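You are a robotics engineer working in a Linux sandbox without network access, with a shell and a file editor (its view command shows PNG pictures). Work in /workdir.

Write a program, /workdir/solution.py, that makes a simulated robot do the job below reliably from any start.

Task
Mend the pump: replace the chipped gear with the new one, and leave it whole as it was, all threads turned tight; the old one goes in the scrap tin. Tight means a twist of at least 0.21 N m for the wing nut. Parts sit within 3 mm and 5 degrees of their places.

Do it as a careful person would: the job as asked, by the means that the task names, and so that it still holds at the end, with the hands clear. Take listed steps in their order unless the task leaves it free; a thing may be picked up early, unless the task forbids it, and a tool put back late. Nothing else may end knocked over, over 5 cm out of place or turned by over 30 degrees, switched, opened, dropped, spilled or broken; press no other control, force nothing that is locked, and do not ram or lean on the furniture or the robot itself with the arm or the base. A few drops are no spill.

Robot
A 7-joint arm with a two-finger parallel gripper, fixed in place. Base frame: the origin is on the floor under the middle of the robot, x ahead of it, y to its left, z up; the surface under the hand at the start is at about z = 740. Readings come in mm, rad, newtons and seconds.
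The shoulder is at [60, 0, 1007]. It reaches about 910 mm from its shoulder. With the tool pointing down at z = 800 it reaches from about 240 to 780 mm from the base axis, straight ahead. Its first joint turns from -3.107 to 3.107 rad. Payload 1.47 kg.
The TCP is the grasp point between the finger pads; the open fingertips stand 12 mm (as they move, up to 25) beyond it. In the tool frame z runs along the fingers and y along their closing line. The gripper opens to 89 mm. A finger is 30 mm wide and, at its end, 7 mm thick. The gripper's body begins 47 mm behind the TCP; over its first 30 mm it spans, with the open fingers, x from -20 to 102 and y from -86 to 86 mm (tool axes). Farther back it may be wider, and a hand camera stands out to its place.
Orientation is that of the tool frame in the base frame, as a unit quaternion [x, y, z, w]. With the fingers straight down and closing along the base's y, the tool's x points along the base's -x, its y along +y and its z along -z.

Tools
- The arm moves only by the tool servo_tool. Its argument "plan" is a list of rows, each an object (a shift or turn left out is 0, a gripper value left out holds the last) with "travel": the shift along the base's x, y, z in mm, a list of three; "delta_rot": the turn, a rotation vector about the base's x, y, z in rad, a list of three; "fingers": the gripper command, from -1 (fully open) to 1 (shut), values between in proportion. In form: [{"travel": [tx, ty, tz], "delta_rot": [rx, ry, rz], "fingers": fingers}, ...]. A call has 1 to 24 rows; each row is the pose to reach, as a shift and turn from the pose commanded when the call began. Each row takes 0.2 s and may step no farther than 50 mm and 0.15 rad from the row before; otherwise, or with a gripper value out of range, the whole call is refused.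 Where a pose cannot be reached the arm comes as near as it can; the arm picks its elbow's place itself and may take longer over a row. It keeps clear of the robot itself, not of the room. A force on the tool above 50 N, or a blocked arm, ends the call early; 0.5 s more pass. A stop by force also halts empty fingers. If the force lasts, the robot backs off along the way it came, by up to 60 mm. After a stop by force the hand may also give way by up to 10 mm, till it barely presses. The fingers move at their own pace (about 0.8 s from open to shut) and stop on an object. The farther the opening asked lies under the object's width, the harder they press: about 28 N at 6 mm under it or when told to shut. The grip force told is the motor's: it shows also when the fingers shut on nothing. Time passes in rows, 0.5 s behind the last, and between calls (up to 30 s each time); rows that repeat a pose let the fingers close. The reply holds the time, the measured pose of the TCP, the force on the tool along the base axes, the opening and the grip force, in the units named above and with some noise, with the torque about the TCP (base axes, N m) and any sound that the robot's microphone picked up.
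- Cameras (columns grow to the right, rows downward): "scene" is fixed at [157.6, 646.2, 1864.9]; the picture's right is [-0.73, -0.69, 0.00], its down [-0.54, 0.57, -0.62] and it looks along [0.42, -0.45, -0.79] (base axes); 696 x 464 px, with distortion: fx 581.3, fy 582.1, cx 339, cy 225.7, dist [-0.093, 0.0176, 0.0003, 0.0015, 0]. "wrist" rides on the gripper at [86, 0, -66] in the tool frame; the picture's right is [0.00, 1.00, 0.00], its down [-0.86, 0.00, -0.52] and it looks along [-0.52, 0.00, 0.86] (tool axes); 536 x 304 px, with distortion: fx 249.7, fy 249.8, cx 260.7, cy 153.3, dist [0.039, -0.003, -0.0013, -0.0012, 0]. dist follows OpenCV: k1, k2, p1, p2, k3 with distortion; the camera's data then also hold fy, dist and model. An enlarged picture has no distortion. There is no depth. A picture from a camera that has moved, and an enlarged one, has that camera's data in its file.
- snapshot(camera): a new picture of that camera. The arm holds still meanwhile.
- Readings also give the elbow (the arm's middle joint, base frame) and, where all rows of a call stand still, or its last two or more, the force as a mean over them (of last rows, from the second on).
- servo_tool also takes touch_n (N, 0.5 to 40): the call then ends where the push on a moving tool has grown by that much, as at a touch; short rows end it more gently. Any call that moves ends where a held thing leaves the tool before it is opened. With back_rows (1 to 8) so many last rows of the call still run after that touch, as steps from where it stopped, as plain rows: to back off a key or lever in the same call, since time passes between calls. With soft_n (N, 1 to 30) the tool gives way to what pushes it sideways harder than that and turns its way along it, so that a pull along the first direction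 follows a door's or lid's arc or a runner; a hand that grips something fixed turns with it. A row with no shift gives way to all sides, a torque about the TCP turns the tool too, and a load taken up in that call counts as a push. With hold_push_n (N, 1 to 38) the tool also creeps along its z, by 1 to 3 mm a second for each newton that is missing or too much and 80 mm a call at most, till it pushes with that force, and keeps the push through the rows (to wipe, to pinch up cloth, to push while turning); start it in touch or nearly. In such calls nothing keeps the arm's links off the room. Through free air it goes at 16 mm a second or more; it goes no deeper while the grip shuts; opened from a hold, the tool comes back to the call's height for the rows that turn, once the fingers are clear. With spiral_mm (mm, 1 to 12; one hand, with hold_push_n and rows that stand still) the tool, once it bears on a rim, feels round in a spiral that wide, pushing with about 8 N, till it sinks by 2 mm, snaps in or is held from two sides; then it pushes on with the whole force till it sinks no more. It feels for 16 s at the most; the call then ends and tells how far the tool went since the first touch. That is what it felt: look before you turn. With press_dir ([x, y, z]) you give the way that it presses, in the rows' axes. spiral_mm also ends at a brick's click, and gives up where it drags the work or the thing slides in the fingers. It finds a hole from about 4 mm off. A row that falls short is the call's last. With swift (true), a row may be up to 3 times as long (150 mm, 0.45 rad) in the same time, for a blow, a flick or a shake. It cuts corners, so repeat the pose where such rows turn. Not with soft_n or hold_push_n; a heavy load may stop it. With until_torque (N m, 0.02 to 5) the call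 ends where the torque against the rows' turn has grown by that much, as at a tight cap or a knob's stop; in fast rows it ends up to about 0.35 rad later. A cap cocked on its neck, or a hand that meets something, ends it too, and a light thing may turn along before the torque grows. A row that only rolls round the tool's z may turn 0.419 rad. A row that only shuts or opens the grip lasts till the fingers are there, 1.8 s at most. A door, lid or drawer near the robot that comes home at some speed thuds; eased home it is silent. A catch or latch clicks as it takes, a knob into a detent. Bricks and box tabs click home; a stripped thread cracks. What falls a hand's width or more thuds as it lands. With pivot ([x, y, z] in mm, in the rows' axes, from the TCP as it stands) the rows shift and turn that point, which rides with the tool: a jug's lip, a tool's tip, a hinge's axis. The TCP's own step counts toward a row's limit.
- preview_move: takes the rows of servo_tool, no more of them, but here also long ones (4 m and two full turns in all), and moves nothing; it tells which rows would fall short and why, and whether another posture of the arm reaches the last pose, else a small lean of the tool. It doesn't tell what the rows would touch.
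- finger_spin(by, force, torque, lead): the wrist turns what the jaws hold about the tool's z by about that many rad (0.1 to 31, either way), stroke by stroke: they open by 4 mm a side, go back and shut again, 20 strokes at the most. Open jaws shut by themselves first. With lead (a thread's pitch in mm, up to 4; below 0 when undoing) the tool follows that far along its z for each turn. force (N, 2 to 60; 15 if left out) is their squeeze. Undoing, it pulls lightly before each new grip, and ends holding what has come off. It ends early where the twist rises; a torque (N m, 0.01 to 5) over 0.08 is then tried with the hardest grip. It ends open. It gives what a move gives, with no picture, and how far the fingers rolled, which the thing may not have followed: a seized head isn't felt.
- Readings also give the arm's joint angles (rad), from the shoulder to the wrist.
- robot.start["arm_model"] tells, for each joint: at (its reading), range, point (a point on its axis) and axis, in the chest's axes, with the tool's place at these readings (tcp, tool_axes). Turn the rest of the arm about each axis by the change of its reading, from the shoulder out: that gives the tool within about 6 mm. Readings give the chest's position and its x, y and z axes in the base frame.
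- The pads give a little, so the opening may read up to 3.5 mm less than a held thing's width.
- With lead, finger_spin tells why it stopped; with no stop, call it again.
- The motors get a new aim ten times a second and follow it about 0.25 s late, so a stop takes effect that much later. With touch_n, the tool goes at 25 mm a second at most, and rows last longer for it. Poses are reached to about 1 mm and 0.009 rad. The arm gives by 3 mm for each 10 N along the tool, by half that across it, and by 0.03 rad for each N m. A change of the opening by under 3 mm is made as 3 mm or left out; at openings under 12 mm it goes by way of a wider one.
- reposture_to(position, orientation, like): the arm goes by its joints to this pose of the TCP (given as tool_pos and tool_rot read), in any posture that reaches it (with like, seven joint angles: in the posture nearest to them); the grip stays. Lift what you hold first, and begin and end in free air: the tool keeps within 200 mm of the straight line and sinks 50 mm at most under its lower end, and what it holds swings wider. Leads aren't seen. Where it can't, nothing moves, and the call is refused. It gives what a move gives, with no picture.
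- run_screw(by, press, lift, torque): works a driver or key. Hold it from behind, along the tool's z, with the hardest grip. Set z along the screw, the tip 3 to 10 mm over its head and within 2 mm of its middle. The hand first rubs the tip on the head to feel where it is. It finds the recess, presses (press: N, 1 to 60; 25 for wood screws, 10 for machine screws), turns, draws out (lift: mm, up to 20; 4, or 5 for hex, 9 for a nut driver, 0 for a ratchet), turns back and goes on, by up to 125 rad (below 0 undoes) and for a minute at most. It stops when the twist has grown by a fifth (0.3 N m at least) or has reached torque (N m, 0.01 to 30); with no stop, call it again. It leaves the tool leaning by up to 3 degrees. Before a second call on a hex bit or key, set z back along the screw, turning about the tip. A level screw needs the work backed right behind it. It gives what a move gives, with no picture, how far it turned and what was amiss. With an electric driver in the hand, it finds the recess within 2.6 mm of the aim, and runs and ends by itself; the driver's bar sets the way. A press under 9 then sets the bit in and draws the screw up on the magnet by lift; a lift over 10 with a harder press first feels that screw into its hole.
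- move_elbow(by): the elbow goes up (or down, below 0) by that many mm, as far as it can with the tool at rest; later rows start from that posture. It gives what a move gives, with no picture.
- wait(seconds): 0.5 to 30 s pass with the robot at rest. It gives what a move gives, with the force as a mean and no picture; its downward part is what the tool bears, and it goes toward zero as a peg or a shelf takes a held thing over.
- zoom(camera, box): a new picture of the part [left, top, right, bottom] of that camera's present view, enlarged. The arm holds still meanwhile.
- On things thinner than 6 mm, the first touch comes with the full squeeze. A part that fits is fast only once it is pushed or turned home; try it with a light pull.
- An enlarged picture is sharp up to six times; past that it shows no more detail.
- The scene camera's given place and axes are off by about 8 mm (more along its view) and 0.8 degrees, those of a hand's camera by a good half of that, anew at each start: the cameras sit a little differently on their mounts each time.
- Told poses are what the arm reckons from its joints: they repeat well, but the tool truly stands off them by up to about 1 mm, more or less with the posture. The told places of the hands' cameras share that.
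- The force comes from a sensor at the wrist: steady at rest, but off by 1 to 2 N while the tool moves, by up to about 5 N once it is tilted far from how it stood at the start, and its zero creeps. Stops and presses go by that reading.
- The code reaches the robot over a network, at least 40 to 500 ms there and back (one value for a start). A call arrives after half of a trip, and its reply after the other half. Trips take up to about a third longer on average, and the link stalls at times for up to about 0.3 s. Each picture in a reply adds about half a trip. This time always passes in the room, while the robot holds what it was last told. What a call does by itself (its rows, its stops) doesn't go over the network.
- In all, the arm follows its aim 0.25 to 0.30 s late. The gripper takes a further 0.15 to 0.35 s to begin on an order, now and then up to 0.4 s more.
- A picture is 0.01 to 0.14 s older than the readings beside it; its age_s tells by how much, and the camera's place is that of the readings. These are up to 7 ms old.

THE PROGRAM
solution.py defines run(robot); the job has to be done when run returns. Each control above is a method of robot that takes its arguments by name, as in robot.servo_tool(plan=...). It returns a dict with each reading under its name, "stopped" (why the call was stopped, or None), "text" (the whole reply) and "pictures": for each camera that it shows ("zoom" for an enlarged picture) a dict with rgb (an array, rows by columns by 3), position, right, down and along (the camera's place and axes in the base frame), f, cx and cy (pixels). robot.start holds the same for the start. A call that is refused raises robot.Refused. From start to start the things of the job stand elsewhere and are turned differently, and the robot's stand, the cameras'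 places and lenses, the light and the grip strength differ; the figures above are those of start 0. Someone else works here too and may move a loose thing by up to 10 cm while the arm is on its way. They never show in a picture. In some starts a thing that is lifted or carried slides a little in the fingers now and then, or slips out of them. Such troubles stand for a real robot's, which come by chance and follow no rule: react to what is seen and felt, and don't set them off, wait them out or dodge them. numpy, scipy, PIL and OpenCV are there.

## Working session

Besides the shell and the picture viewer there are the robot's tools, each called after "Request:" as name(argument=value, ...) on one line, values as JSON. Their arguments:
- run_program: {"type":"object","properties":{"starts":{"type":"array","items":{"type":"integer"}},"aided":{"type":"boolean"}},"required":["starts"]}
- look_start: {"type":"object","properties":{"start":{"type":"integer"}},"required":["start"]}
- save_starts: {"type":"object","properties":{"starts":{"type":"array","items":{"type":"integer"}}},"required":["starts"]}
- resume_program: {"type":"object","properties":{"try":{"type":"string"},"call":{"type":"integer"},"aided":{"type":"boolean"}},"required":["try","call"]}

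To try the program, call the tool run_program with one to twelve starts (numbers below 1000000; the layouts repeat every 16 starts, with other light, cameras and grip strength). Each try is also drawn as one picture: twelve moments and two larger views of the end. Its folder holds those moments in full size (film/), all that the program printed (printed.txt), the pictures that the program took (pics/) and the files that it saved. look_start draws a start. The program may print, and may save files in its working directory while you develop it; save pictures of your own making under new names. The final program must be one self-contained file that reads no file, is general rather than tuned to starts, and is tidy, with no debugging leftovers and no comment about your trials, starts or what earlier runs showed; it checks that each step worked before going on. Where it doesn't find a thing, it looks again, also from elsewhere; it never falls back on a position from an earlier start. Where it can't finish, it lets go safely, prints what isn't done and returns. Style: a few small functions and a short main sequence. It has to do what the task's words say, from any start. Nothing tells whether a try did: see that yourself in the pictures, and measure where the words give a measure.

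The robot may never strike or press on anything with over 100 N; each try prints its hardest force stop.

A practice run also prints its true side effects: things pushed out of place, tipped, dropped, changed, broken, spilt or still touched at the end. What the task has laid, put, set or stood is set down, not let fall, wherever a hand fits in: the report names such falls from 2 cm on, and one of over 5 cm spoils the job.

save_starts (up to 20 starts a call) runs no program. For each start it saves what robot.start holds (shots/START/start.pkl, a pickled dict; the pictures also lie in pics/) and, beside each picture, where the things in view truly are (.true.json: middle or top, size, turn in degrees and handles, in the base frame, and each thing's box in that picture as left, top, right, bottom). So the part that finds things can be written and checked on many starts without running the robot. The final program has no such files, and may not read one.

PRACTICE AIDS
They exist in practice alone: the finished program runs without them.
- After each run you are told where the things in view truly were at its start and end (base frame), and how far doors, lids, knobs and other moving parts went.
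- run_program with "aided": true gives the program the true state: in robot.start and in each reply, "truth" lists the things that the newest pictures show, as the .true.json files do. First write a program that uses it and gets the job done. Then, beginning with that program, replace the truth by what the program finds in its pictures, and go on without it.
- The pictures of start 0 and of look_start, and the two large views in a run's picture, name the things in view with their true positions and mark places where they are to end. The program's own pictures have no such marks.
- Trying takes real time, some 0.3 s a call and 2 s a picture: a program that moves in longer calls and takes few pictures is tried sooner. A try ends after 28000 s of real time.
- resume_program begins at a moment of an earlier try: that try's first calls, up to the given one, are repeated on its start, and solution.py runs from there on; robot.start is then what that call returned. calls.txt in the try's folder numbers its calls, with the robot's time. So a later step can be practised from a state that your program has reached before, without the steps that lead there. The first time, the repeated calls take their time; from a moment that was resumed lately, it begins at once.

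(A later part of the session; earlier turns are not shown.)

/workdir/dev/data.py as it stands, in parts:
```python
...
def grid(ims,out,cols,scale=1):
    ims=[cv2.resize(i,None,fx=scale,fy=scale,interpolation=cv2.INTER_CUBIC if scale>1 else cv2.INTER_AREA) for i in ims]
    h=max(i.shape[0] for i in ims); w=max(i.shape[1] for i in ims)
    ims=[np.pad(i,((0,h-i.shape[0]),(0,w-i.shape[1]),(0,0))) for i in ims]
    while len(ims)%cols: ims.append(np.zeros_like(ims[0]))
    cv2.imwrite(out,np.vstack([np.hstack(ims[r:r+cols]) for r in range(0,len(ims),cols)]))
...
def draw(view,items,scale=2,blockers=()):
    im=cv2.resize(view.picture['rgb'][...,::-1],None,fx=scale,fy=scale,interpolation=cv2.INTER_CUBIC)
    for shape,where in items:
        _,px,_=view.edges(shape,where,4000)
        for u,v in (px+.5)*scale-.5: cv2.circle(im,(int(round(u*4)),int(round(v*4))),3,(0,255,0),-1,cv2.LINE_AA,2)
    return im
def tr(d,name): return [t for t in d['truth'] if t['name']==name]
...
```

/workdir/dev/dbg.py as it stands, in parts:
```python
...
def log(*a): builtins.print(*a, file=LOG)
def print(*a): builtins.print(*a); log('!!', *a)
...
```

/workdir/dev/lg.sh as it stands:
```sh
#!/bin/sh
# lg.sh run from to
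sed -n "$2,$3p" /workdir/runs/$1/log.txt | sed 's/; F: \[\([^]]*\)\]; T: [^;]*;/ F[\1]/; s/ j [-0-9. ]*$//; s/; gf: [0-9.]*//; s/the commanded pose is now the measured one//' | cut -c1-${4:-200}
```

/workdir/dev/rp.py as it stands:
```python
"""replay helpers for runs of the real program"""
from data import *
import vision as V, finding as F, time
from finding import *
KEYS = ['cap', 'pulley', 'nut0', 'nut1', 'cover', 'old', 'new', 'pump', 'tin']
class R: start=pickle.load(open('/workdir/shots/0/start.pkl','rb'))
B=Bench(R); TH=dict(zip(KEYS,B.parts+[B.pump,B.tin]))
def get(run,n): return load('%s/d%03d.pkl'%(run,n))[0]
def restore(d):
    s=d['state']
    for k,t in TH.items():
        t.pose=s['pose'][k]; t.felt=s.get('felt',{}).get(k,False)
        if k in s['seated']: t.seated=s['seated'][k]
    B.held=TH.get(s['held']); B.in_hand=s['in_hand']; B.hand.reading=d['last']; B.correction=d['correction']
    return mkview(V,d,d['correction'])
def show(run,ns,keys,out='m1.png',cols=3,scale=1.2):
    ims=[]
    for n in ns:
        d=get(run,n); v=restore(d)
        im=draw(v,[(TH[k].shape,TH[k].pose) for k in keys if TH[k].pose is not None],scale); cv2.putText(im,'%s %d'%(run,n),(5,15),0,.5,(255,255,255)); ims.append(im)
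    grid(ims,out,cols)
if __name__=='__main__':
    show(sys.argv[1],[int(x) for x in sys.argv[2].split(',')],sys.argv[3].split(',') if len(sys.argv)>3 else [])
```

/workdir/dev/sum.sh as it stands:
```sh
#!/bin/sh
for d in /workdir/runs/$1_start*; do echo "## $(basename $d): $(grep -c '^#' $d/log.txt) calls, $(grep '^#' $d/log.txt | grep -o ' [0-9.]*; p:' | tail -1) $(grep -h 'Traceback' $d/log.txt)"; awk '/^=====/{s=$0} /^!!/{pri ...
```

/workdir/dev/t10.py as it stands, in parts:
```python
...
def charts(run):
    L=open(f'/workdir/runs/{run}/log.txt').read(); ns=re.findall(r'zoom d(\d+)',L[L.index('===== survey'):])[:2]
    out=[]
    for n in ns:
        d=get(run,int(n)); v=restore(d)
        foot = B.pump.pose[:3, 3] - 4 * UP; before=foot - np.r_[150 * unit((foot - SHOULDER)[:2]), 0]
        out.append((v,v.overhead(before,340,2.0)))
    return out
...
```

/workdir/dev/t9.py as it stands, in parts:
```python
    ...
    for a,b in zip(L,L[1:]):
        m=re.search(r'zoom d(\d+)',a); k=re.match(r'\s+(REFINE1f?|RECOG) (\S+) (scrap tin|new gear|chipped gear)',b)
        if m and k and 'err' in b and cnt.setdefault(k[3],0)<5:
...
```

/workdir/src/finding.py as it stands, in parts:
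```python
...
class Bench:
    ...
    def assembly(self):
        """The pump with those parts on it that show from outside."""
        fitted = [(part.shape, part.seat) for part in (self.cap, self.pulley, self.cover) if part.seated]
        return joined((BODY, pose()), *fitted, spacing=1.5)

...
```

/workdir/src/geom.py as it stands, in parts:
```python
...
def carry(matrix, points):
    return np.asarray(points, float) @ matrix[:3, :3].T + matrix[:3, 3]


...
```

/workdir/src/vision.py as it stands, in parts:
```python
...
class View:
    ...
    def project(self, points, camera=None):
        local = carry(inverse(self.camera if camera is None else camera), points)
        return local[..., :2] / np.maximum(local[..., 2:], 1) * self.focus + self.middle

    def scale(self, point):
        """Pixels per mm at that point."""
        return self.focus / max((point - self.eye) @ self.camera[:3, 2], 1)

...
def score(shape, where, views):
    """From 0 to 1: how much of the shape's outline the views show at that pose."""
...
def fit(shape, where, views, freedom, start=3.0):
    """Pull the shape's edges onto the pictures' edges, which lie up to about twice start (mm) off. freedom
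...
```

Request:
run_program(starts=[60,61,62,71], aided=true)

```text
start 60: the program ran to its end; ended at 2602 s after 1539 calls; force stops 0; side effects: gp idler on the floor; picture: runs/018_start60/film.png
truly, at the start (base frame, mm): new gear middle [590.0, 76.0, 774.0], turned -158.0 degrees; pump cover middle [635.0, 330.0, 804.0], turned -90.0 degrees; belt pulley middle [635.0, 348.0, 828.0], turned -90.0 degrees; wing nut middle [635.0, 382.0, 813.0], turned -90.0 degrees; wing nut middle [635.0, 278.0, 813.0], turned -90.0 degrees; yellow shaft cap middle [635.0, 348.0, 851.0], turned -90.0 degrees; tin top [740.0, 80.0, 756.0], turned -90.0 degrees; khaki work shorts middle [429.0, -394.0, 775.0], its own corners (two of the hem, then the upper outer ends) [[415.0, -442.0, 741.0], [536.0, -434.0, 741.0], [546.0, -326.0, 744.0], [397.0, -302.0, 743.0]], the middle of its top edge [501.0, -372.0, 741.0], 17% lying open; scrap tin middle [740.0, 80.0, 767.0], turned -90.0 degrees
truly, at the end (base frame, mm): drive gear middle [634.0, 347.0, 809.0], turned -90.0 degrees; pump cover middle [635.0, 330.0, 804.0], turned -90.0 degrees; belt pulley middle [435.0, 204.0, 754.0], turned -58.0 degrees; wing nut middle [573.0, 98.0, 761.0], turned -69.0 degrees; wing nut middle [635.0, 278.0, 813.0], turned -90.0 degrees; yellow shaft cap middle [465.0, 345.0, 748.0], turned -69.0 degrees; tin top [740.0, 80.0, 756.0], turned -90.0 degrees; scrap tin middle [740.0, 80.0, 767.0], turned -90.0 degrees; pump body middle [635.0, 330.0, 784.0], turned -90.0 degrees; pump parts board middle [675.0, 330.0, 751.0], turned -90.0 degrees; gear pump leaflet middle [945.0, 330.0, 873.0], turned -90.0 degrees
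Setback: the views of the pump disagree.
Setback: the views of the pump disagree.
Setback: the shaft cap has moved.
Setback: the shaft cap doesn't stand up.
Setback: the shaft cap doesn't stand up.
Setback: the pulley isn't to be seen.
Setback: the new gear has moved.
Setback: something is in the way at the new gear.
Setback: the new gear isn't to be seen.
Setback: the new gear isn't to be seen.
Setback: the new gear isn't to be seen.
Setback: the new gear isn't to be seen.
Setback: the new gear isn't to be seen.
Setback: the new gear isn't to be seen.
Setback: the new gear isn't to be seen.
Setback: the new gear isn't to be seen.
FAILED new gear
Setback: the fingers missed the wing nut.
Setback: the fingers missed the wing nut.
Setback: the fingers missed the wing nut.
Setback: the fingers missed the wing nut.
Setback: the fingers missed the wing nut.
Setback: the fingers missed the wing nut.
Setback: the fingers missed the wing nut.
Setback: the fingers missed the wing nut.
FAILED wing nut

start 61: the program ran to its end; ended at 871 s after 486 calls; force stops 0; side effects: none; picture: runs/018_start61/film.png
truly, at the start (base frame, mm): new gear middle [658.0, -43.0, 774.0], turned -100.0 degrees; pump cover middle [735.0, 130.0, 804.0], turned -90.0 degrees; belt pulley middle [735.0, 148.0, 828.0], turned -90.0 degrees; wing nut middle [735.0, 182.0, 813.0], turned -90.0 degrees; wing nut middle [735.0, 78.0, 813.0], turned -90.0 degrees; yellow shaft cap middle [735.0, 148.0, 851.0], turned -90.0 degrees; tin top [840.0, -120.0, 756.0], turned -90.0 degrees; pump body middle [735.0, 130.0, 784.0], turned -90.0 degrees
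truly, at the end (base frame, mm): drive gear middle [735.0, 148.0, 809.0], turned -90.0 degrees; pump cover middle [735.0, 130.0, 804.0], turned -90.0 degrees; belt pulley middle [538.0, 2.0, 754.0], turned 20.0 degrees; wing nut middle [658.0, -140.0, 761.0], turned -90.0 degrees; wing nut middle [735.0, 78.0, 813.0], turned -90.0 degrees; yellow shaft cap middle [557.0, 142.0, 748.0], turned -137.0 degrees; tin top [840.0, -120.0, 756.0], turned -90.0 degrees; scrap tin middle [840.0, -120.0, 767.0], turned -90.0 degrees; pump body middle [735.0, 130.0, 784.0], turned -90.0 degrees; pump parts board middle [775.0, 130.0, 751.0], turned -90.0 degrees; gear pump leaflet middle [1049.0, 65.0, 873.0], turned -90.0 degrees
Setback: the shaft cap has moved.
Setback: the new gear has moved.
Setback: the new gear has moved.
Setback: the new gear has moved.

start 62: the program ran to its end; ended at 1272 s after 639 calls; force stops 0; side effects: none; picture: runs/018_start62/film.png
truly, at the start (base frame, mm): new gear middle [452.0, -38.0, 761.0], turned 100.0 degrees; pump cover middle [585.0, 130.0, 804.0], turned -90.0 degrees; belt pulley middle [585.0, 148.0, 828.0], turned -90.0 degrees; wing nut middle [585.0, 182.0, 813.0], turned -90.0 degrees; wing nut middle [585.0, 78.0, 813.0], turned -90.0 degrees; yellow shaft cap middle [585.0, 148.0, 851.0], turned -90.0 degrees; tin top [690.0, -120.0, 756.0], turned -90.0 degrees; pump body middle [585.0, 130.0, 784.0], turned -90.0 degrees; pump parts board middle [625.0, 130.0, 751.0], turned -90.0 degrees
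truly, at the end (base frame, mm): drive gear middle [584.0, 148.0, 809.0], turned -90.0 degrees; new gear middle [379.0, -17.0, 762.0], turned 108.0 degrees; pump cover middle [585.0, 130.0, 804.0], turned -90.0 degrees; belt pulley middle [379.0, 174.0, 754.0], turned 43.0 degrees; wing nut middle [505.0, 56.0, 761.0], turned 88.0 degrees; wing nut middle [585.0, 78.0, 813.0], turned -90.0 degrees; yellow shaft cap middle [530.0, 295.0, 760.0], turned -65.0 degrees; tin top [690.0, -120.0, 756.0], turned -90.0 degrees; pump body middle [585.0, 130.0, 784.0], turned -90.0 degrees; pump parts board middle [625.0, 130.0, 751.0], turned -90.0 degrees; scrap tin middle [690.0, -120.0, 767.0], turned -90.0 degrees; gear pump leaflet middle [895.0, 130.0, 873.0], turned -90.0 degrees
Setback: the shaft cap has moved.
Setback: the shaft cap slipped out of the fingers.
Setback: the shaft cap slipped out of the fingers.
Setback: the pulley slipped out of the fingers.
Setback: the pulley slipped out of the fingers.
Setback: the new gear has moved.
Setback: the new gear has moved.
Setback: the new gear has moved.
Setback: something is in the way at the new gear.
Setback: the fingers missed the wing nut.
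Setback: the fingers missed the wing nut.
Setback: the fingers missed the wing nut.
Setback: the fingers missed the wing nut.
Setback: the wing nut has moved.
Setback: the fingers missed the wing nut.
Setback: the fingers missed the wing nut.
Setback: the fingers missed the wing nut.
FAILED wing nut

start 71: the program ran to its end; ended at 990 s after 528 calls; force stops 0; side effects: none; picture: runs/018_start71/film.png
truly, at the start (base frame, mm): new gear middle [547.0, 6.0, 761.0], turned 9.0 degrees; pump cover middle [685.0, 230.0, 804.0], turned -90.0 degrees; belt pulley middle [685.0, 248.0, 828.0], turned -90.0 degrees; wing nut middle [685.0, 282.0, 813.0], turned -90.0 degrees; wing nut middle [685.0, 178.0, 813.0], turned -90.0 degrees; yellow shaft cap middle [685.0, 248.0, 851.0], turned -90.0 degrees; tin top [790.0, -20.0, 756.0], turned -90.0 degrees; pump body middle [685.0, 230.0, 784.0], turned -90.0 degrees
truly, at the end (base frame, mm): new gear middle [504.0, 358.0, 762.0], turned -180.0 degrees; pump cover middle [685.0, 230.0, 804.0], turned -90.0 degrees; belt pulley middle [485.0, 109.0, 754.0], turned -103.0 degrees; wing nut middle [583.0, 161.0, 761.0], turned -83.0 degrees; wing nut middle [685.0, 178.0, 813.0], turned -90.0 degrees; yellow shaft cap middle [505.0, 239.0, 748.0], turned 82.0 degrees; tin top [790.0, -20.0, 756.0], turned -90.0 degrees; pump body middle [685.0, 230.0, 784.0], turned -90.0 degrees; pump parts board middle [725.0, 230.0, 751.0], turned -90.0 degrees; scrap tin middle [790.0, -20.0, 767.0], turned -90.0 degrees; gear pump leaflet middle [997.0, 232.0, 873.0], turned -89.0 degrees
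Setback: something is in the way at the pulley.
Setback: the new gear has moved.
Setback: the new gear has moved.
Setback: the new gear has moved.
Setback: something is in the way at the new gear.
Setback: the fingers missed the wing nut.
Setback: the fingers missed the wing nut.
Setback: the fingers missed the wing nut.
Setback: the fingers missed the wing nut.
Setback: the fingers missed the wing nut.
Setback: the fingers missed the wing nut.
Setback: the fingers missed the wing nut.
Setback: the fingers missed the wing nut.
FAILED wing nut
```

```bash
cd /workdir; dev/sum.sh 018 | grep -v "isn't to be seen" | awk '{print substr($0,1,90)}' | awk 'NR<=200' | grep -v "^ \[" | awk '!seen[$2 $3 $4 $7 $8 $9 $10 FILENAME g]++{print} /^##/{g++}' ; dev/lg.sh 018_start60 1 32 170
```

```text
## 018_start60: 1539 calls,  2601.4; p: 
35 calibrate !! Setback: the views of the pump disagree.
190 again shaft cap !! Setback: the shaft cap has moved.
287 again shaft cap !! Setback: the shaft cap doesn't stand up.
438 last shaft cap !! Setback: the shaft cap doesn't stand up.
878 again new gear !! Setback: the new gear has moved.
891 again new gear !! Setback: something is in the way at the new gear.
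2309 last new gear !! FAILED new gear
2425 again wing nut !! Setback: the fingers missed the wing nut.
2520 again wing nut !! FAILED wing nut
## 018_start61: 486 calls,  870.7; p: 
110 again shaft cap !! Setback: the shaft cap has moved.
439 again new gear !! Setback: the new gear has moved.
## 018_start62: 639 calls,  1271.4; p: 
105 again shaft cap !! Setback: the shaft cap has moved.
172 again shaft cap !! Setback: the shaft cap slipped out of the fingers.
414 last pulley !! Setback: the pulley slipped out of the fingers.
628 last new gear !! Setback: the new gear has moved.
660 last new gear !! Setback: something is in the way at the new gear.
816 again wing nut !! Setback: the fingers missed the wing nut.
867 again wing nut !! Setback: the wing nut has moved.
908 again wing nut !! FAILED wing nut
## 018_start71: 528 calls,  989.5; p: 
362 last pulley !! Setback: something is in the way at the pulley.
512 last new gear !! Setback: the new gear has moved.
544 last new gear !! Setback: something is in the way at the new gear.
680 again wing nut !! Setback: the fingers missed the wing nut.
775 again wing nut !! FAILED wing nut
#1 reposture_to  7.2; p: [429.9, 129.7, 1049.8] F[0.1, 0.0, 0.0] gap: 88.8 yaw 0 lean 0
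===== calibrate
#2   8.7; p: [530.5, 151.8, 1009.3] F[0.0, 0.1, -0.1] gap: 88.8 yaw -1 lean 0
#3 zoom d001
#4 zoom d002
    RECOG 0.08 pump [585.  70. 750.] [(0.08, 0), (0.07, 0), (0.05, 0), (0.05, 0)] 1.4s 
#5 zoom d003
    RECOG 0.43 pump [662. 286. 750.] [(0.43, 0), (0.43, 0), (0.25, 0), (0.07, 0)] 1.2s pump at [632.2 323.5 782.9] yaw 89.3 tilt 0.0 | err [-2.8 -6.5 -1.1] yaw -90.0 tilt
#6 zoom d004
    RECOG 0.14 pump [768. 128. 750.] [(0.14, 0), (0.11, 0), (0.09, 0), (0.08, 0)] 1.3s 
#7 zoom d005
    RECOG 0.44 pump [602. 328. 750.] [(0.44, 0), (0.44, 0), (0.25, 0), (0.09, 0)] 0.7s pump at [632.  323.5 782.9] yaw 89.3 tilt 0.0 | err [-3.  -6.5 -1.1] yaw -90.0 tilt
#8 zoom d006
    RECOG 0.17 pump [771.  16. 750.] [(0.17, 0), (0.14, 0), (0.1, 0), (0.09, 0)] 1.2s 
#9 zoom d007
    RECOG 0.07 pump [522. -54. 750.] [(0.07, 0), (0.06, 0), (0.04, 0), (0.03, 0)] 1.3s 
#10 zoom d008
    RECOG 0.16 pump [840. 112. 750.] [(0.16, 0), (0.16, 0), (0.11, 0), (0.11, 0)] 1.2s 
#11 zoom d009
    RECOG 0.12 pump [831. 297. 750.] [(0.12, 0), (0.12, 0), (0.1, 0), (0.09, 0)] 1.5s 
#12   23.4; p: [632.1, 323.3, 909.6] F[-0.1, 0.0, 0.3] gap: 88.8 yaw -1 lean 0
#13 zoom d010
    REFINE1 0.48 pump at [628.7 321.6 786.7] yaw 89.5 tilt 0.0 | err [-6.3 -8.4  2.7] yaw -90.0 tilt 0
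#14   25.1; p: [611.5, 353.7, 913.3] F[0.0, 0.2, 0.1] gap: 88.8 yaw 12 lean 0
#15 zoom d011
#16   28.7; p: [592.5, 323.8, 913.5] F[0.2, 0.1, 0.2] gap: 88.8 yaw -78 lean 0
#17 zoom d012
#18   32.2; p: [630.9, 357.7, 913.4] F[-0.1, 0.0, 0.1] gap: 88.8 yaw -168 lean 0
#19 zoom d013
#20   35.8; p: [596.8, 304.2, 913.7] F[0.0, 0.2, -0.2] gap: 88.8 yaw -258 lean 0
#21 zoom d014
#22   39.1; p: [628.3, 339.6, 900.0] F[0.2, 0.1, 0.2] gap: 0.0 yaw -258 lean 0
```

```bash
cd /workdir; dev/lg.sh 018_start60 33 90 170 | grep -v "zoom\|gap: 88"; cd dev; export PYTHONDONTWRITEBYTECODE=1; cat > t11.py <<'E'
from rp import *
import re,glob
def calviews(run):
    L=open(f'/workdir/runs/{run}/log.txt').read(); L=L[:L.index("'touch_n': 2}")]
    ns=re.findall(r'zoom d(\d+)',L)[-4:]; ds=[get(run,int(n)) for n in ns]; vs=[restore(d) for d in ds]
    return vs,ds
if __name__=='__main__':
  for f in sorted(glob.glob('/workdir/runs/01[78]_*')):
    run=f.split('/')[3]; vs,ds=calviews(run); t=tr(ds[0],'pump body')[0]; pump=B.pump; pump.shape=B.assembly()
    loose = [6, 6, 6, 0.02, 0.02, 0.02]
    out=[]
    for start in (6,10,15):
        w,c=fit(pump.shape,pump.pose,vs,[5,5,3,0,0,.05]+loose,start)
        ws=[copy(v) for v in vs]
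        for v in ws: v.camera=v.camera@c
        out.append('%s %s'%((carry(w,(0,0,32))-t['centre']).round(1),[round(float(score(pump.shape,w,[v])),2) for v in ws]))
    print(run,(carry(pump.pose,(0,0,32))-t['centre']).round(1),*out,sep='\n   ')
E
python t11.py
```

```text
#23  {'touch_n': 2} 41.9; p: [628.8, 339.3, 883.0] F[-0.1, 0.0, 0.9] gap: 0.0; stopped in row 11: touch; online yaw -258 lean 0
#24   42.9; p: [628.9, 339.4, 915.8] F[0.1, 0.1, 0.1] gap: 0.0 yaw -258 lean 0
!! Setback: the views of the pump disagree.
#25   45.2; p: [628.9, 339.5, 956.0] F[0.3, -0.1, 0.0] gap: 16.0 yaw -258 lean 0
#26   47.7; p: [429.9, 130.1, 1049.5] F[0.0, 0.1, 0.2] gap: 16.0 yaw -258 lean 0
#27 reposture_to  51.8; p: [429.7, 129.9, 1050.1] F[0.0, 0.1, -0.1] gap: 16.0 yaw -258 lean 0
#28   57.3; p: [605.6, 299.9, 928.9] F[0.1, -0.3, 0.0] gap: 16.0 yaw -436 lean 0
    REFINE1 0.45 pump at [624.8 329.4 787.6] yaw 89.5 tilt 0.0 | err [-10.2  -0.6   3.6] yaw -90.0 tilt 0
    RECOG 0.45 pump [629. 322. 755.] [(0.45, 0), (0.2, 0), (0.09, 0), (0.06, 0)] 0.4s pump at [624.8 329.4 787.6] yaw 89.5 tilt 0.0 | err [-10.2  -0.6   3.6] yaw -90.0 ti
#39   77.5; p: [628.3, 351.7, 901.1] F[0.3, 0.0, 0.0] gap: 0.0 yaw -257 lean 0
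#40  {'touch_n': 2} 80.4; p: [628.6, 352.1, 882.9] F[-0.2, -0.4, 0.7] gap: 0.0; stopped in row 11: touch; online yaw -257 lean 0
#41   82.1; p: [628.5, 351.4, 916.3] F[0.0, -0.2, 0.2] gap: 0.0 yaw -257 lean 0
!! Setback: the views of the pump disagree.
#42   84.1; p: [628.9, 352.0, 956.9] F[0.0, 0.0, 0.9] gap: 16.0 yaw -257 lean 0
    REFINE1 0.52 pump at [637.3 320.2 786.6] yaw 89.6 tilt 0.0 | err [ 2.3 -9.8  2.6] yaw -90.0 tilt 0
    REFINE1 0.51 pump at [637.  320.1 786.7] yaw 89.5 tilt 0.0 | err [ 2.  -9.9  2.7] yaw -90.0 tilt 0
#56   114.4; p: [634.5, 347.2, 900.1] F[0.1, 0.1, 0.0] gap: 0.0 yaw -258 lean 0
#57  {'touch_n': 2} 117.2; p: [634.9, 346.9, 882.8] F[-0.2, -0.1, 0.8] gap: 0.0; stopped in row 11: touch; online yaw -258 lean 0
#58   118.8; p: [634.7, 347.4, 915.4] F[0.2, -0.1, 0.0] gap: 0.0 yaw -258 lean 0
    PUMP pump at [634.6 329.4 783.2] yaw 89.9 tilt 0.0 | err [-0.4 -0.6 -0.8] yaw -90.0 tilt 0 [6.6 2.3 6. ] gear 0.0
===== survey
#59   124.5; p: [500.0, 362.0, 1003.4] F[0.3, 0.1, -0.1] gap: 0.0 yaw -435 lean 0
    RECOG 0.26 scrap tin [591.  80. 747.] [(0.26, 0), (0.16, 0), (0.14, 0), (0.14, 0)] 0.5s scrap tin at [563.9  18.  758.2] yaw 90.1 tilt 0.0 | err [-176.1  -62.    -8.8
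    RECOG 0.47 scrap tin [775. 137. 747.] [(0.47, 0), (0.31, 0), (0.31, 0), (0.18, 0)] 0.5s scrap tin at [739.6  79.2 765.3] yaw 89.9 tilt 0.0 | err [-0.4 -0.8 -1.7] yaw 
    REFINE1 0.76 scrap tin at [739.5  79.8 765.3] yaw 89.9 tilt 0.0 | err [-0.5 -0.2 -1.7] yaw -90.0 tilt 0
017_start1
   [-2.3  1.9 -1.5]
   [-0.8 -0.1 -1.6] [0.43, 0.53, 0.5, 0.43]
   [-0.8 -0.1 -1.6] [0.43, 0.53, 0.5, 0.42]
   [-0.8 -0.1 -1.6] [0.43, 0.53, 0.5, 0.42]
017_start11
   [  7.2   2.9 -12.4]
   [  2.7   3.  -12.7] [0.48, 0.14, 0.07, 0.03]
   [ -0.2   0.5 -12.3] [0.46, 0.53, 0.44, 0.43]
   [ -0.2   0.5 -12.3] [0.46, 0.53, 0.44, 0.43]
017_start13
   [ 1.2  2.2 -3.4]
   [ 0.6 -0.2 -3.4] [0.48, 0.52, 0.48, 0.46]
   [ 0.6 -0.2 -3.4] [0.48, 0.52, 0.48, 0.45]
   [ 0.6 -0.2 -3.4] [0.48, 0.52, 0.48, 0.45]
017_start6
   [ -1.8   0.1 -10. ]
   [ -0.3   0.1 -10. ] [0.43, 0.52, 0.49, 0.41]
   [ -0.3   0.1 -10. ] [0.43, 0.52, 0.49, 0.41]
   [ -0.3   0.1 -10. ] [0.43, 0.52, 0.49, 0.41]
018_start60
   [-6.3 -8.4  2.7]
   [-7.2 -8.4  2.4] [0.45, 0.07, 0.06, 0.04]
   [-0.4 -0.7  2.6] [0.42, 0.51, 0.45, 0.39]
   [-0.3 -0.6  2.6] [0.41, 0.47, 0.51, 0.41]
018_start61
   [ 4.5 -0.7 -4.3]
   [ 0.1 -0.5 -4.1] [0.48, 0.52, 0.49, 0.47]
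   [ 0.1 -0.5 -4.1] [0.48, 0.52, 0.49, 0.47]
   [ 0.1 -0.5 -4.1] [0.48, 0.52, 0.49, 0.47]
018_start62
   [ 2.1 -3.8  1.4]
   [0.1 0.6 1.7] [0.46, 0.51, 0.44, 0.42]
   [0.1 0.6 1.8] [0.46, 0.52, 0.44, 0.42]
   [0.1 0.6 1.8] [0.46, 0.52, 0.44, 0.42]
018_start71
   [-3.9 -0.3  7.3]
   [-0.1  0.4  7.3] [0.45, 0.5, 0.53, 0.46]
   [-0.1  0.4  7.3] [0.45, 0.5, 0.53, 0.46]
   [-0.1  0.4  7.3] [0.45, 0.5, 0.53, 0.46]
```

```bash
cd /workdir; dev/lg.sh 018_start71 655 700 190 | grep -v "gap: 8[89]"; dev/lg.sh 018_start60 2412 2426 190 | grep -v "gap: 8[89]"; dev/lg.sh 018_start62 802 817 190 | grep -v "gap: 8[89]"
```

```text
#448 zoom d169
    RECOG 0.33 wing nut [685. 270. 761.] [(0.33, 89), (0.18, 92), (0.16, 87), (0.12, 91)] 0.4s wing nut at [651.7 236.6 765.2] yaw 86.4 tilt 89.6 | err [-33.3  58.6 -47.8] yaw -90.0 tilt 0
#449 zoom d170
    RECOG 0.18 wing nut [685. 282. 803.] [(0.18, 6), (0.15, 87), (0.14, 0), (0.14, 0)] 0.7s 
#450 zoom d171
    RECOG 0.20 wing nut [ 569. -145.  747.] [(0.2, 96), (0.15, 0), (0.12, 88), (0.11, 85)] 0.7s 
#451 zoom d172
    RECOG 0.19 wing nut [790. -44. 755.] [(0.19, 89), (0.15, 94), (0.14, 87), (0.14, 5)] 0.6s 
#452 zoom d173
    RECOG 0.13 wing nut [ 680. -154.  747.] [(0.13, 7), (0.12, 7), (0.1, 7), (0.08, 91)] 0.6s 
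#454 zoom d174
    REFINE1 0.16 wing nut at [649.2 237.1 764.4] yaw 85.5 tilt 89.0 | err [-35.8  59.1 -48.6] yaw -90.0 tilt 0
    RECOG 0.19 wing nut [652. 237. 759.] [(0.19, 5), (0.16, 93), (0.16, 0), (0.15, 0)] 0.6s 
#456 zoom d175
    REFINE1 0.17 wing nut at [583.  162.6 765.3] yaw 144.6 tilt 7.9 | err [-0.   1.6  4.3] yaw -83.0 tilt 180
    RECOG 0.46 wing nut [585. 162. 756.] [(0.46, 0), (0.38, 0), (0.34, 0), (0.33, 0)] 0.5s wing nut at [582.9 162.1 771.7] yaw 94.9 tilt 0.0 | err [-0.1  1.1 10.7] yaw -83.0 tilt 180
#457   862.6; p: [582.9, 162.2, 867.4] F[0.1, -0.2, -0.2] gap: 18.7 yaw -85 lean 0
#458   863.7; p: [582.7, 162.4, 832.5] F[0.5, -0.1, 0.0] gap: 18.7 yaw -85 lean 0
#459 zoom d176
    REFINE2 0.43 wing nut at [582.7 161.5 770.1] yaw 96.1 tilt 0.0 | err [-0.3  0.5  9.1] yaw -83.0 tilt 180
#460   865.0; p: [583.1, 161.4, 820.7] F[0.4, 0.0, -0.2] gap: 18.7 yaw -84 lean 0
#461  {'touch_n': 5} 866.9; p: [583.3, 161.4, 796.5] F[0.2, -0.4, 0.0] gap: 18.7 yaw -84 lean 0
#462   868.8; p: [583.3, 161.4, 796.5] F[0.2, -0.2, -0.1] gap: 0.0 yaw -84 lean 0
!! Setback: the fingers missed the wing nut.
#463   870.7; p: [582.5, 161.3, 836.6] F[0.1, 0.0, -0.3] gap: 16.1 yaw -84 lean 0
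#465 zoom d177
    REFINE1 0.34 wing nut at [582.1 160.7 766.1] yaw 91.3 tilt 0.0 | err [-0.9 -0.3  5.1] yaw -83.0 tilt 180
    RECOG 0.38 wing nut [583. 161. 761.] [(0.38, 0), (0.37, 0), (0.34, 0), (0.15, 90)] 0.4s wing nut at [582.2 160.8 766.6] yaw 78.7 tilt 0.0 | err [-0.8 -0.2  5.6] yaw -83.0 tilt 180
#466   880.0; p: [581.8, 160.6, 861.2] F[0.2, -0.1, 0.0] gap: 19.2 yaw -89 lean 0
#467   880.9; p: [582.0, 161.2, 826.8] F[-0.1, 0.1, -0.1] gap: 19.2 yaw -89 lean 0
#468 zoom d178
    REFINE2 0.31 wing nut at [582.9 161.3 769.9] yaw 95.7 tilt 0.0 | err [-0.1  0.3  8.9] yaw -83.0 tilt 180
#469   882.3; p: [583.0, 161.0, 820.5] F[0.3, -0.4, -0.3] gap: 19.2 yaw -84 lean 0
#470  {'touch_n': 5} 884.2; p: [582.7, 161.2, 796.3] F[0.1, -0.2, -0.1] gap: 19.2 yaw -84 lean 0
#471   885.7; p: [582.6, 161.3, 796.3] F[0.2, 0.0, -0.1] gap: 0.0 yaw -84 lean 0
!! Setback: the fingers missed the wing nut.
#472   887.6; p: [582.8, 160.8, 836.5] F[-0.2, 0.1, 0.0] gap: 16.1 yaw -84 lean 0
#474 zoom d179
    REFINE1 0.38 wing nut at [582.1 162.1 772.3] yaw 99.4 tilt 0.0 | err [-0.9  1.1 11.3] yaw -83.0 tilt 180
    RECOG 0.38 wing nut [583. 161. 761.] [(0.38, 0), (0.36, 0), (0.35, 0), (0.12, 93)] 0.5s wing nut at [582.1 162.1 772.3] yaw 99.4 tilt 0.0 | err [-0.9  1.1 11.3] yaw -83.0 tilt 180
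#475   896.1; p: [582.0, 162.5, 867.0] F[0.5, 0.0, -0.4] gap: 18.7 yaw -81 lean 0
#476   897.0; p: [582.6, 162.7, 832.8] F[0.1, -0.1, 0.2] gap: 18.7 yaw -81 lean 0
    REFINE1 0.03 wing nut at [669.1 287.7 769.4] yaw 115.0 tilt 0.0 | err [ 34.1   9.7 -43.6] yaw -90.0 tilt 0
    RECOG 0.19 wing nut [672. 291. 761.] [(0.19, 80), (0.11, 90), (0.1, 88), (0.07, 0)] 0.5s 
#1467 zoom d901
    REFINE1 0.13 wing nut at [574.6  96.1 759.6] yaw 15.9 tilt 7.3 | err [ 1.6 -1.9 -1.4] yaw -69.0 tilt 180
    RECOG 0.40 wing nut [578.  95. 751.] [(0.4, 0), (0.39, 0), (0.39, 0), (0.14, 94)] 0.5s wing nut at [573.4  97.8 770.9] yaw 101.0 tilt 0.0 | err [ 0.4 -0.2  9.9] yaw -69.0 tilt 180
#1468   2475.4; p: [573.4, 97.7, 867.4] F[0.3, 0.7, -0.3] gap: 19.5 yaw -79 lean 0
#1469   2476.3; p: [573.4, 97.9, 832.3] F[0.2, 0.4, -0.3] gap: 19.5 yaw -79 lean 0
#1470 zoom d902
    REFINE2 0.36 wing nut at [573.1  97.1 769.1] yaw 104.8 tilt 0.0 | err [ 0.1 -0.9  8.1] yaw -69.0 tilt 180
#1471   2477.8; p: [573.2, 97.5, 820.4] F[0.1, 0.5, -0.2] gap: 19.5 yaw -75 lean 0
#1472  {'touch_n': 5} 2479.7; p: [573.5, 97.2, 795.8] F[0.2, 0.7, -0.1] gap: 19.5 yaw -75 lean 0
#1473   2481.0; p: [573.6, 97.2, 795.9] F[0.2, 0.7, 0.0] gap: 0.0 yaw -75 lean 0
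!! Setback: the fingers missed the wing nut.
#1474   2482.7; p: [572.9, 96.8, 836.1] F[0.3, 0.7, -0.3] gap: 16.0 yaw -75 lean 0
#564 zoom d191
    REFINE1 0.09 wing nut at [585.1  61.  772.2] yaw 88.9 tilt 0.0 | err [  0.1 -17.  -40.8] yaw -90.0 tilt 0
    RECOG 0.21 wing nut [581.  59. 764.] [(0.21, 89), (0.15, 0), (0.08, 91), (0.08, 88)] 0.8s 
#566 zoom d192
    REFINE1 0.51 wing nut at [505.7  57.7 773. ] yaw 88.0 tilt 0.0 | err [ 0.7  1.7 12. ] yaw 88.0 tilt 180
#568   1125.5; p: [506.1, 57.5, 869.5] F[-0.2, 0.1, -0.1] gap: 18.9 yaw -272 lean 0
#569   1126.4; p: [506.3, 57.4, 834.1] F[0.0, 0.1, -0.4] gap: 18.9 yaw -272 lean 0
#570 zoom d193
    REFINE2 0.41 wing nut at [505.8  56.6 770.4] yaw 88.1 tilt 0.0 | err [0.8 0.6 9.4] yaw 88.0 tilt 180
#571   1128.1; p: [505.9, 55.6, 822.0] F[-0.2, 0.1, -0.3] gap: 18.9 yaw -272 lean 0
#572  {'touch_n': 5} 1130.0; p: [505.6, 56.4, 797.9] F[-0.5, 0.2, -0.1] gap: 18.9 yaw -272 lean 0
#573   1131.6; p: [505.6, 56.4, 798.0] F[-0.5, 0.0, 0.1] gap: 0.0 yaw -272 lean 0
!! Setback: the fingers missed the wing nut.
#574   1133.5; p: [506.0, 56.3, 838.2] F[-0.3, 0.3, -0.2] gap: 15.9 yaw -272 lean 0
```

```bash
cd /workdir/dev; export PYTHONDONTWRITEBYTECODE=1; for r in 60 61 62 71; do echo "# $r"; awk '/^=====/{printf "\n%s: ", $0} /TOSS/{printf "TOSS "} /INHAND/{match($0,/pitch [-0-9.]*/); printf "[%s t%s] ", substr($0,RSTART+6,RLENGTH-6), $NF} /REFINE2/{printf "(%s t%s) ", $2, $NF} /^!!/{printf "!%s ", $(NF)}' ../runs/018_start$r/log.txt | cut -c7-420; echo; done
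cat > t9.py <<'E'
from rp import *
ims=[]
for run,ns in (('018_start71',(175,176,177)),('018_start62',(192,193)),('018_start60',(902,))):
  for n in ns:
    d=get(run,n); v=restore(d); t=[t for t in tr(d,'wing nut') if t['tilt']][0]; print(t)
    px=v.project(np.array(t['centre'])); r=int(22*v.scale(np.array(t['centre']))); sc=400/(2*r)
    im=draw(v,[],sc); c=(px*sc).astype(int); im=np.pad(im,((200,200),(200,200),(0,0))); ims.append(im[c[1]:c[1]+400,c[0]:c[0]+400])
grid(ims,'m1.png',3)
E
python t9.py
```

```text
# 60

calibrate: !disagree. !disagree. 
survey: 
first shaft cap: (0.62 t0) [0.0 t0] TOSS 
again shaft cap: (0.48 t0) [-175.8 t0] (0.60 t87) [74.3 t87] (0.02 t0) !moved. (0.44 t0) [173.3 t0] (0.53 t90) [95.8 t90] (0.62 t180) [-178.6 t180] (0.62 t180) [-178.3 t180] !up. (0.63 t180) [-176.1 t180] (0.59 t90) [77.2 t90] (0.60 t0) [0.0 t0] TOSS 
last shaft cap: (0.58 t180) [-178.5 t180] (0.64 t180) [-178.2 t179] (0.61 t180) [166.7 t180] (0.59 t90) [104.5 t89] !up. (0.68 t0) [0.0 t0] 
first pulley: (0.54 t0) [0.0 t0] TOSS 
again pulley: (0.62 t180) [179.4 t180] (0.45 t180) [165.7 t180] (0.35 t90) [63.6 t90] (0.38 t180) [0.0 t180] TOSS 
last pulley: !seen. (0.47 t36) [0.0 t36] 
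first new gear: (0.54 t0) [0.0 t0] TOSS 
again new gear: (0.37 t135) [120.7 t135] (0.09 t28) !moved. (0.27 t28) !gear. (0.44 t27) [0.0 t26] TOSS 
last new gear: !seen. !seen. !seen. !seen. !seen. !seen. !seen. !seen. !gear 
first wing nut: (0.54 t0) [0.0 t0] TOSS 
again wing nut: (0.36 t180) !nut. (0.35 t180) !nut. (0.36 t180) !nut. (0.37 t180) !nut. (0.37 t180) !nut. (0.36 t180) !nut. (0.37 t180) !nut. (0.38 t180) !nut. !nut 

# 61

calibrate: 
survey: 
first shaft cap: (0.63 t0) [0.0 t0] TOSS 
again shaft cap: (0.02 t90) !moved. (0.63 t90) [77.2 t90] (0.69 t0) [0.0 t0] TOSS 
last shaft cap: (0.64 t180) [166.3 t180] (0.62 t90) [77.1 t90] (0.69 t0) [0.0 t0] 
first pulley: (0.49 t0) [0.0 t0] TOSS 
again pulley: (0.52 t180) [0.0 t180] TOSS 
last pulley: (0.45 t36) [-13.4 t36] (0.52 t0) [0.0 t0] 
first new gear: (0.63 t0) [0.0 t0] TOSS 
again new gear: (0.53 t135) [109.0 t135] (0.23 t28) !moved. (0.08 t27) !moved. (0.10 t28) !moved. (0.49 t28) [0.0 t27] TOSS 
last new gear: (0.48 t88) [72.5 t88] (0.55 t0) [0.0 t0] 
first wing nut: (0.61 t0) [0.0 t0] TOSS 
again wing nut: (0.64 t0) [0.0 t1] TOSS 
again wing nut: (0.62 t0) [0.0 t0] TOSS 
last wing nut: (0.59 t0) [0.0 t1] 

# 62

calibrate: 
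survey: 
first shaft cap: (0.62 t0) [0.0 t0] TOSS 
again shaft cap: (0.03 t180) !moved. (0.66 t180) [-179.0 t179] (0.61 t88) [74.2 t87] (0.63 t0) [0.0 t0] !fingers. (0.63 t180) [-176.4 t180] !fingers. (0.51 t0) [170.2 t0] (0.64 t90) [77.0 t90] (0.65 t0) [0.0 t0] TOSS 
last shaft cap: (0.66 t0) [0.0 t0] 
first pulley: (0.55 t0) [0.0 t0] TOSS 
again pulley: (0.42 t36) [0.0 t36] TOSS 
last pulley: (0.57 t180) [179.0 t180] (0.62 t180) [179.3 t180] (0.61 t180) [179.2 t180] !fingers. (0.44 t180) [164.0 t180] !fingers. (0.36 t36) [0.0 t36] 
first new gear: (0.57 t27) [0.0 t26] TOSS 
again new gear: (0.51 t0) [0.0 t0] TOSS 
last new gear: (0.55 t135) [-160.6 t135] (0.52 t135) [108.7 t135] (0.12 t27) !moved. (0.06 t28) !moved. (0.11 t28) !moved. (0.28 t28) !gear. (0.43 t27) [0.0 t26] 
first wing nut: (0.65 t0) [0.0 t0] TOSS 
again wing nut: (0.41 t180) !nut. (0.35 t180) !nut. (0.37 t180) !nut. (0.45 t180) !nut. (0.20 t180) !moved. (0.35 t180) !nut. (0.36 t180) !nut. (0.44 t180) !nut. !nut 

# 71

calibrate: 
survey: 
first shaft cap: (0.64 t0) [0.0 t0] TOSS 
again shaft cap: (0.64 t180) [166.0 t180] (0.62 t90) [77.0 t90] (0.64 t0) [0.0 t0] TOSS 
last shaft cap: (0.63 t180) [166.2 t180] (0.60 t90) [77.8 t91] (0.64 t0) [0.0 t0] 
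first pulley: (0.59 t0) [0.0 t0] TOSS 
again pulley: (0.42 t180) [165.7 t180] (0.53 t0) [0.0 t0] TOSS 
last pulley: (0.48 t36) !pulley. (0.56 t36) [0.0 t36] 
first new gear: (0.49 t27) [0.0 t27] TOSS 
again new gear: (0.36 t27) [0.0 t26] TOSS 
last new gear: (0.09 t28) !moved. (0.20 t28) !moved. (0.13 t28) !moved. (0.29 t28) !gear. (0.45 t27) [0.0 t26] 
first wing nut: (0.66 t0) [0.0 t0] TOSS 
again wing nut: (0.43 t180) !nut. (0.31 t180) !nut. (0.38 t180) !nut. (0.43 t180) !nut. (0.44 t180) !nut. (0.31 t180) !nut. (0.38 t180) !nut. (0.43 t180) !nut. !nut 

{'name': 'wing nut', 'centre': [583.0, 161.0, 761.0], 'size': [30.0, 14.0, 18.0], 'yaw': -83.0, 'tilt': 180, 'foot_top_z': [752.0, 770.0]}
{'name': 'wing nut', 'centre': [583.0, 161.0, 761.0], 'size': [30.0, 14.0, 18.0], 'yaw': -83.0, 'tilt': 180, 'foot_top_z': [752.0, 770.0]}
{'name': 'wing nut', 'centre': [583.0, 161.0, 761.0], 'size': [30.0, 14.0, 18.0], 'yaw': -83.0, 'tilt': 180, 'foot_top_z': [752.0, 770.0]}
{'name': 'wing nut', 'centre': [505.0, 56.0, 761.0], 'size': [30.0, 14.0, 18.0], 'yaw': 88.0, 'tilt': 180, 'foot_top_z': [752.0, 770.0]}
{'name': 'wing nut', 'centre': [505.0, 56.0, 761.0], 'size': [30.0, 14.0, 18.0], 'yaw': 88.0, 'tilt': 180, 'foot_top_z': [752.0, 770.0]}
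{'name': 'wing nut', 'centre': [573.0, 98.0, 761.0], 'size': [30.0, 14.0, 18.0], 'yaw': -69.0, 'tilt': 180, 'foot_top_z': [752.0, 770.0]}
```

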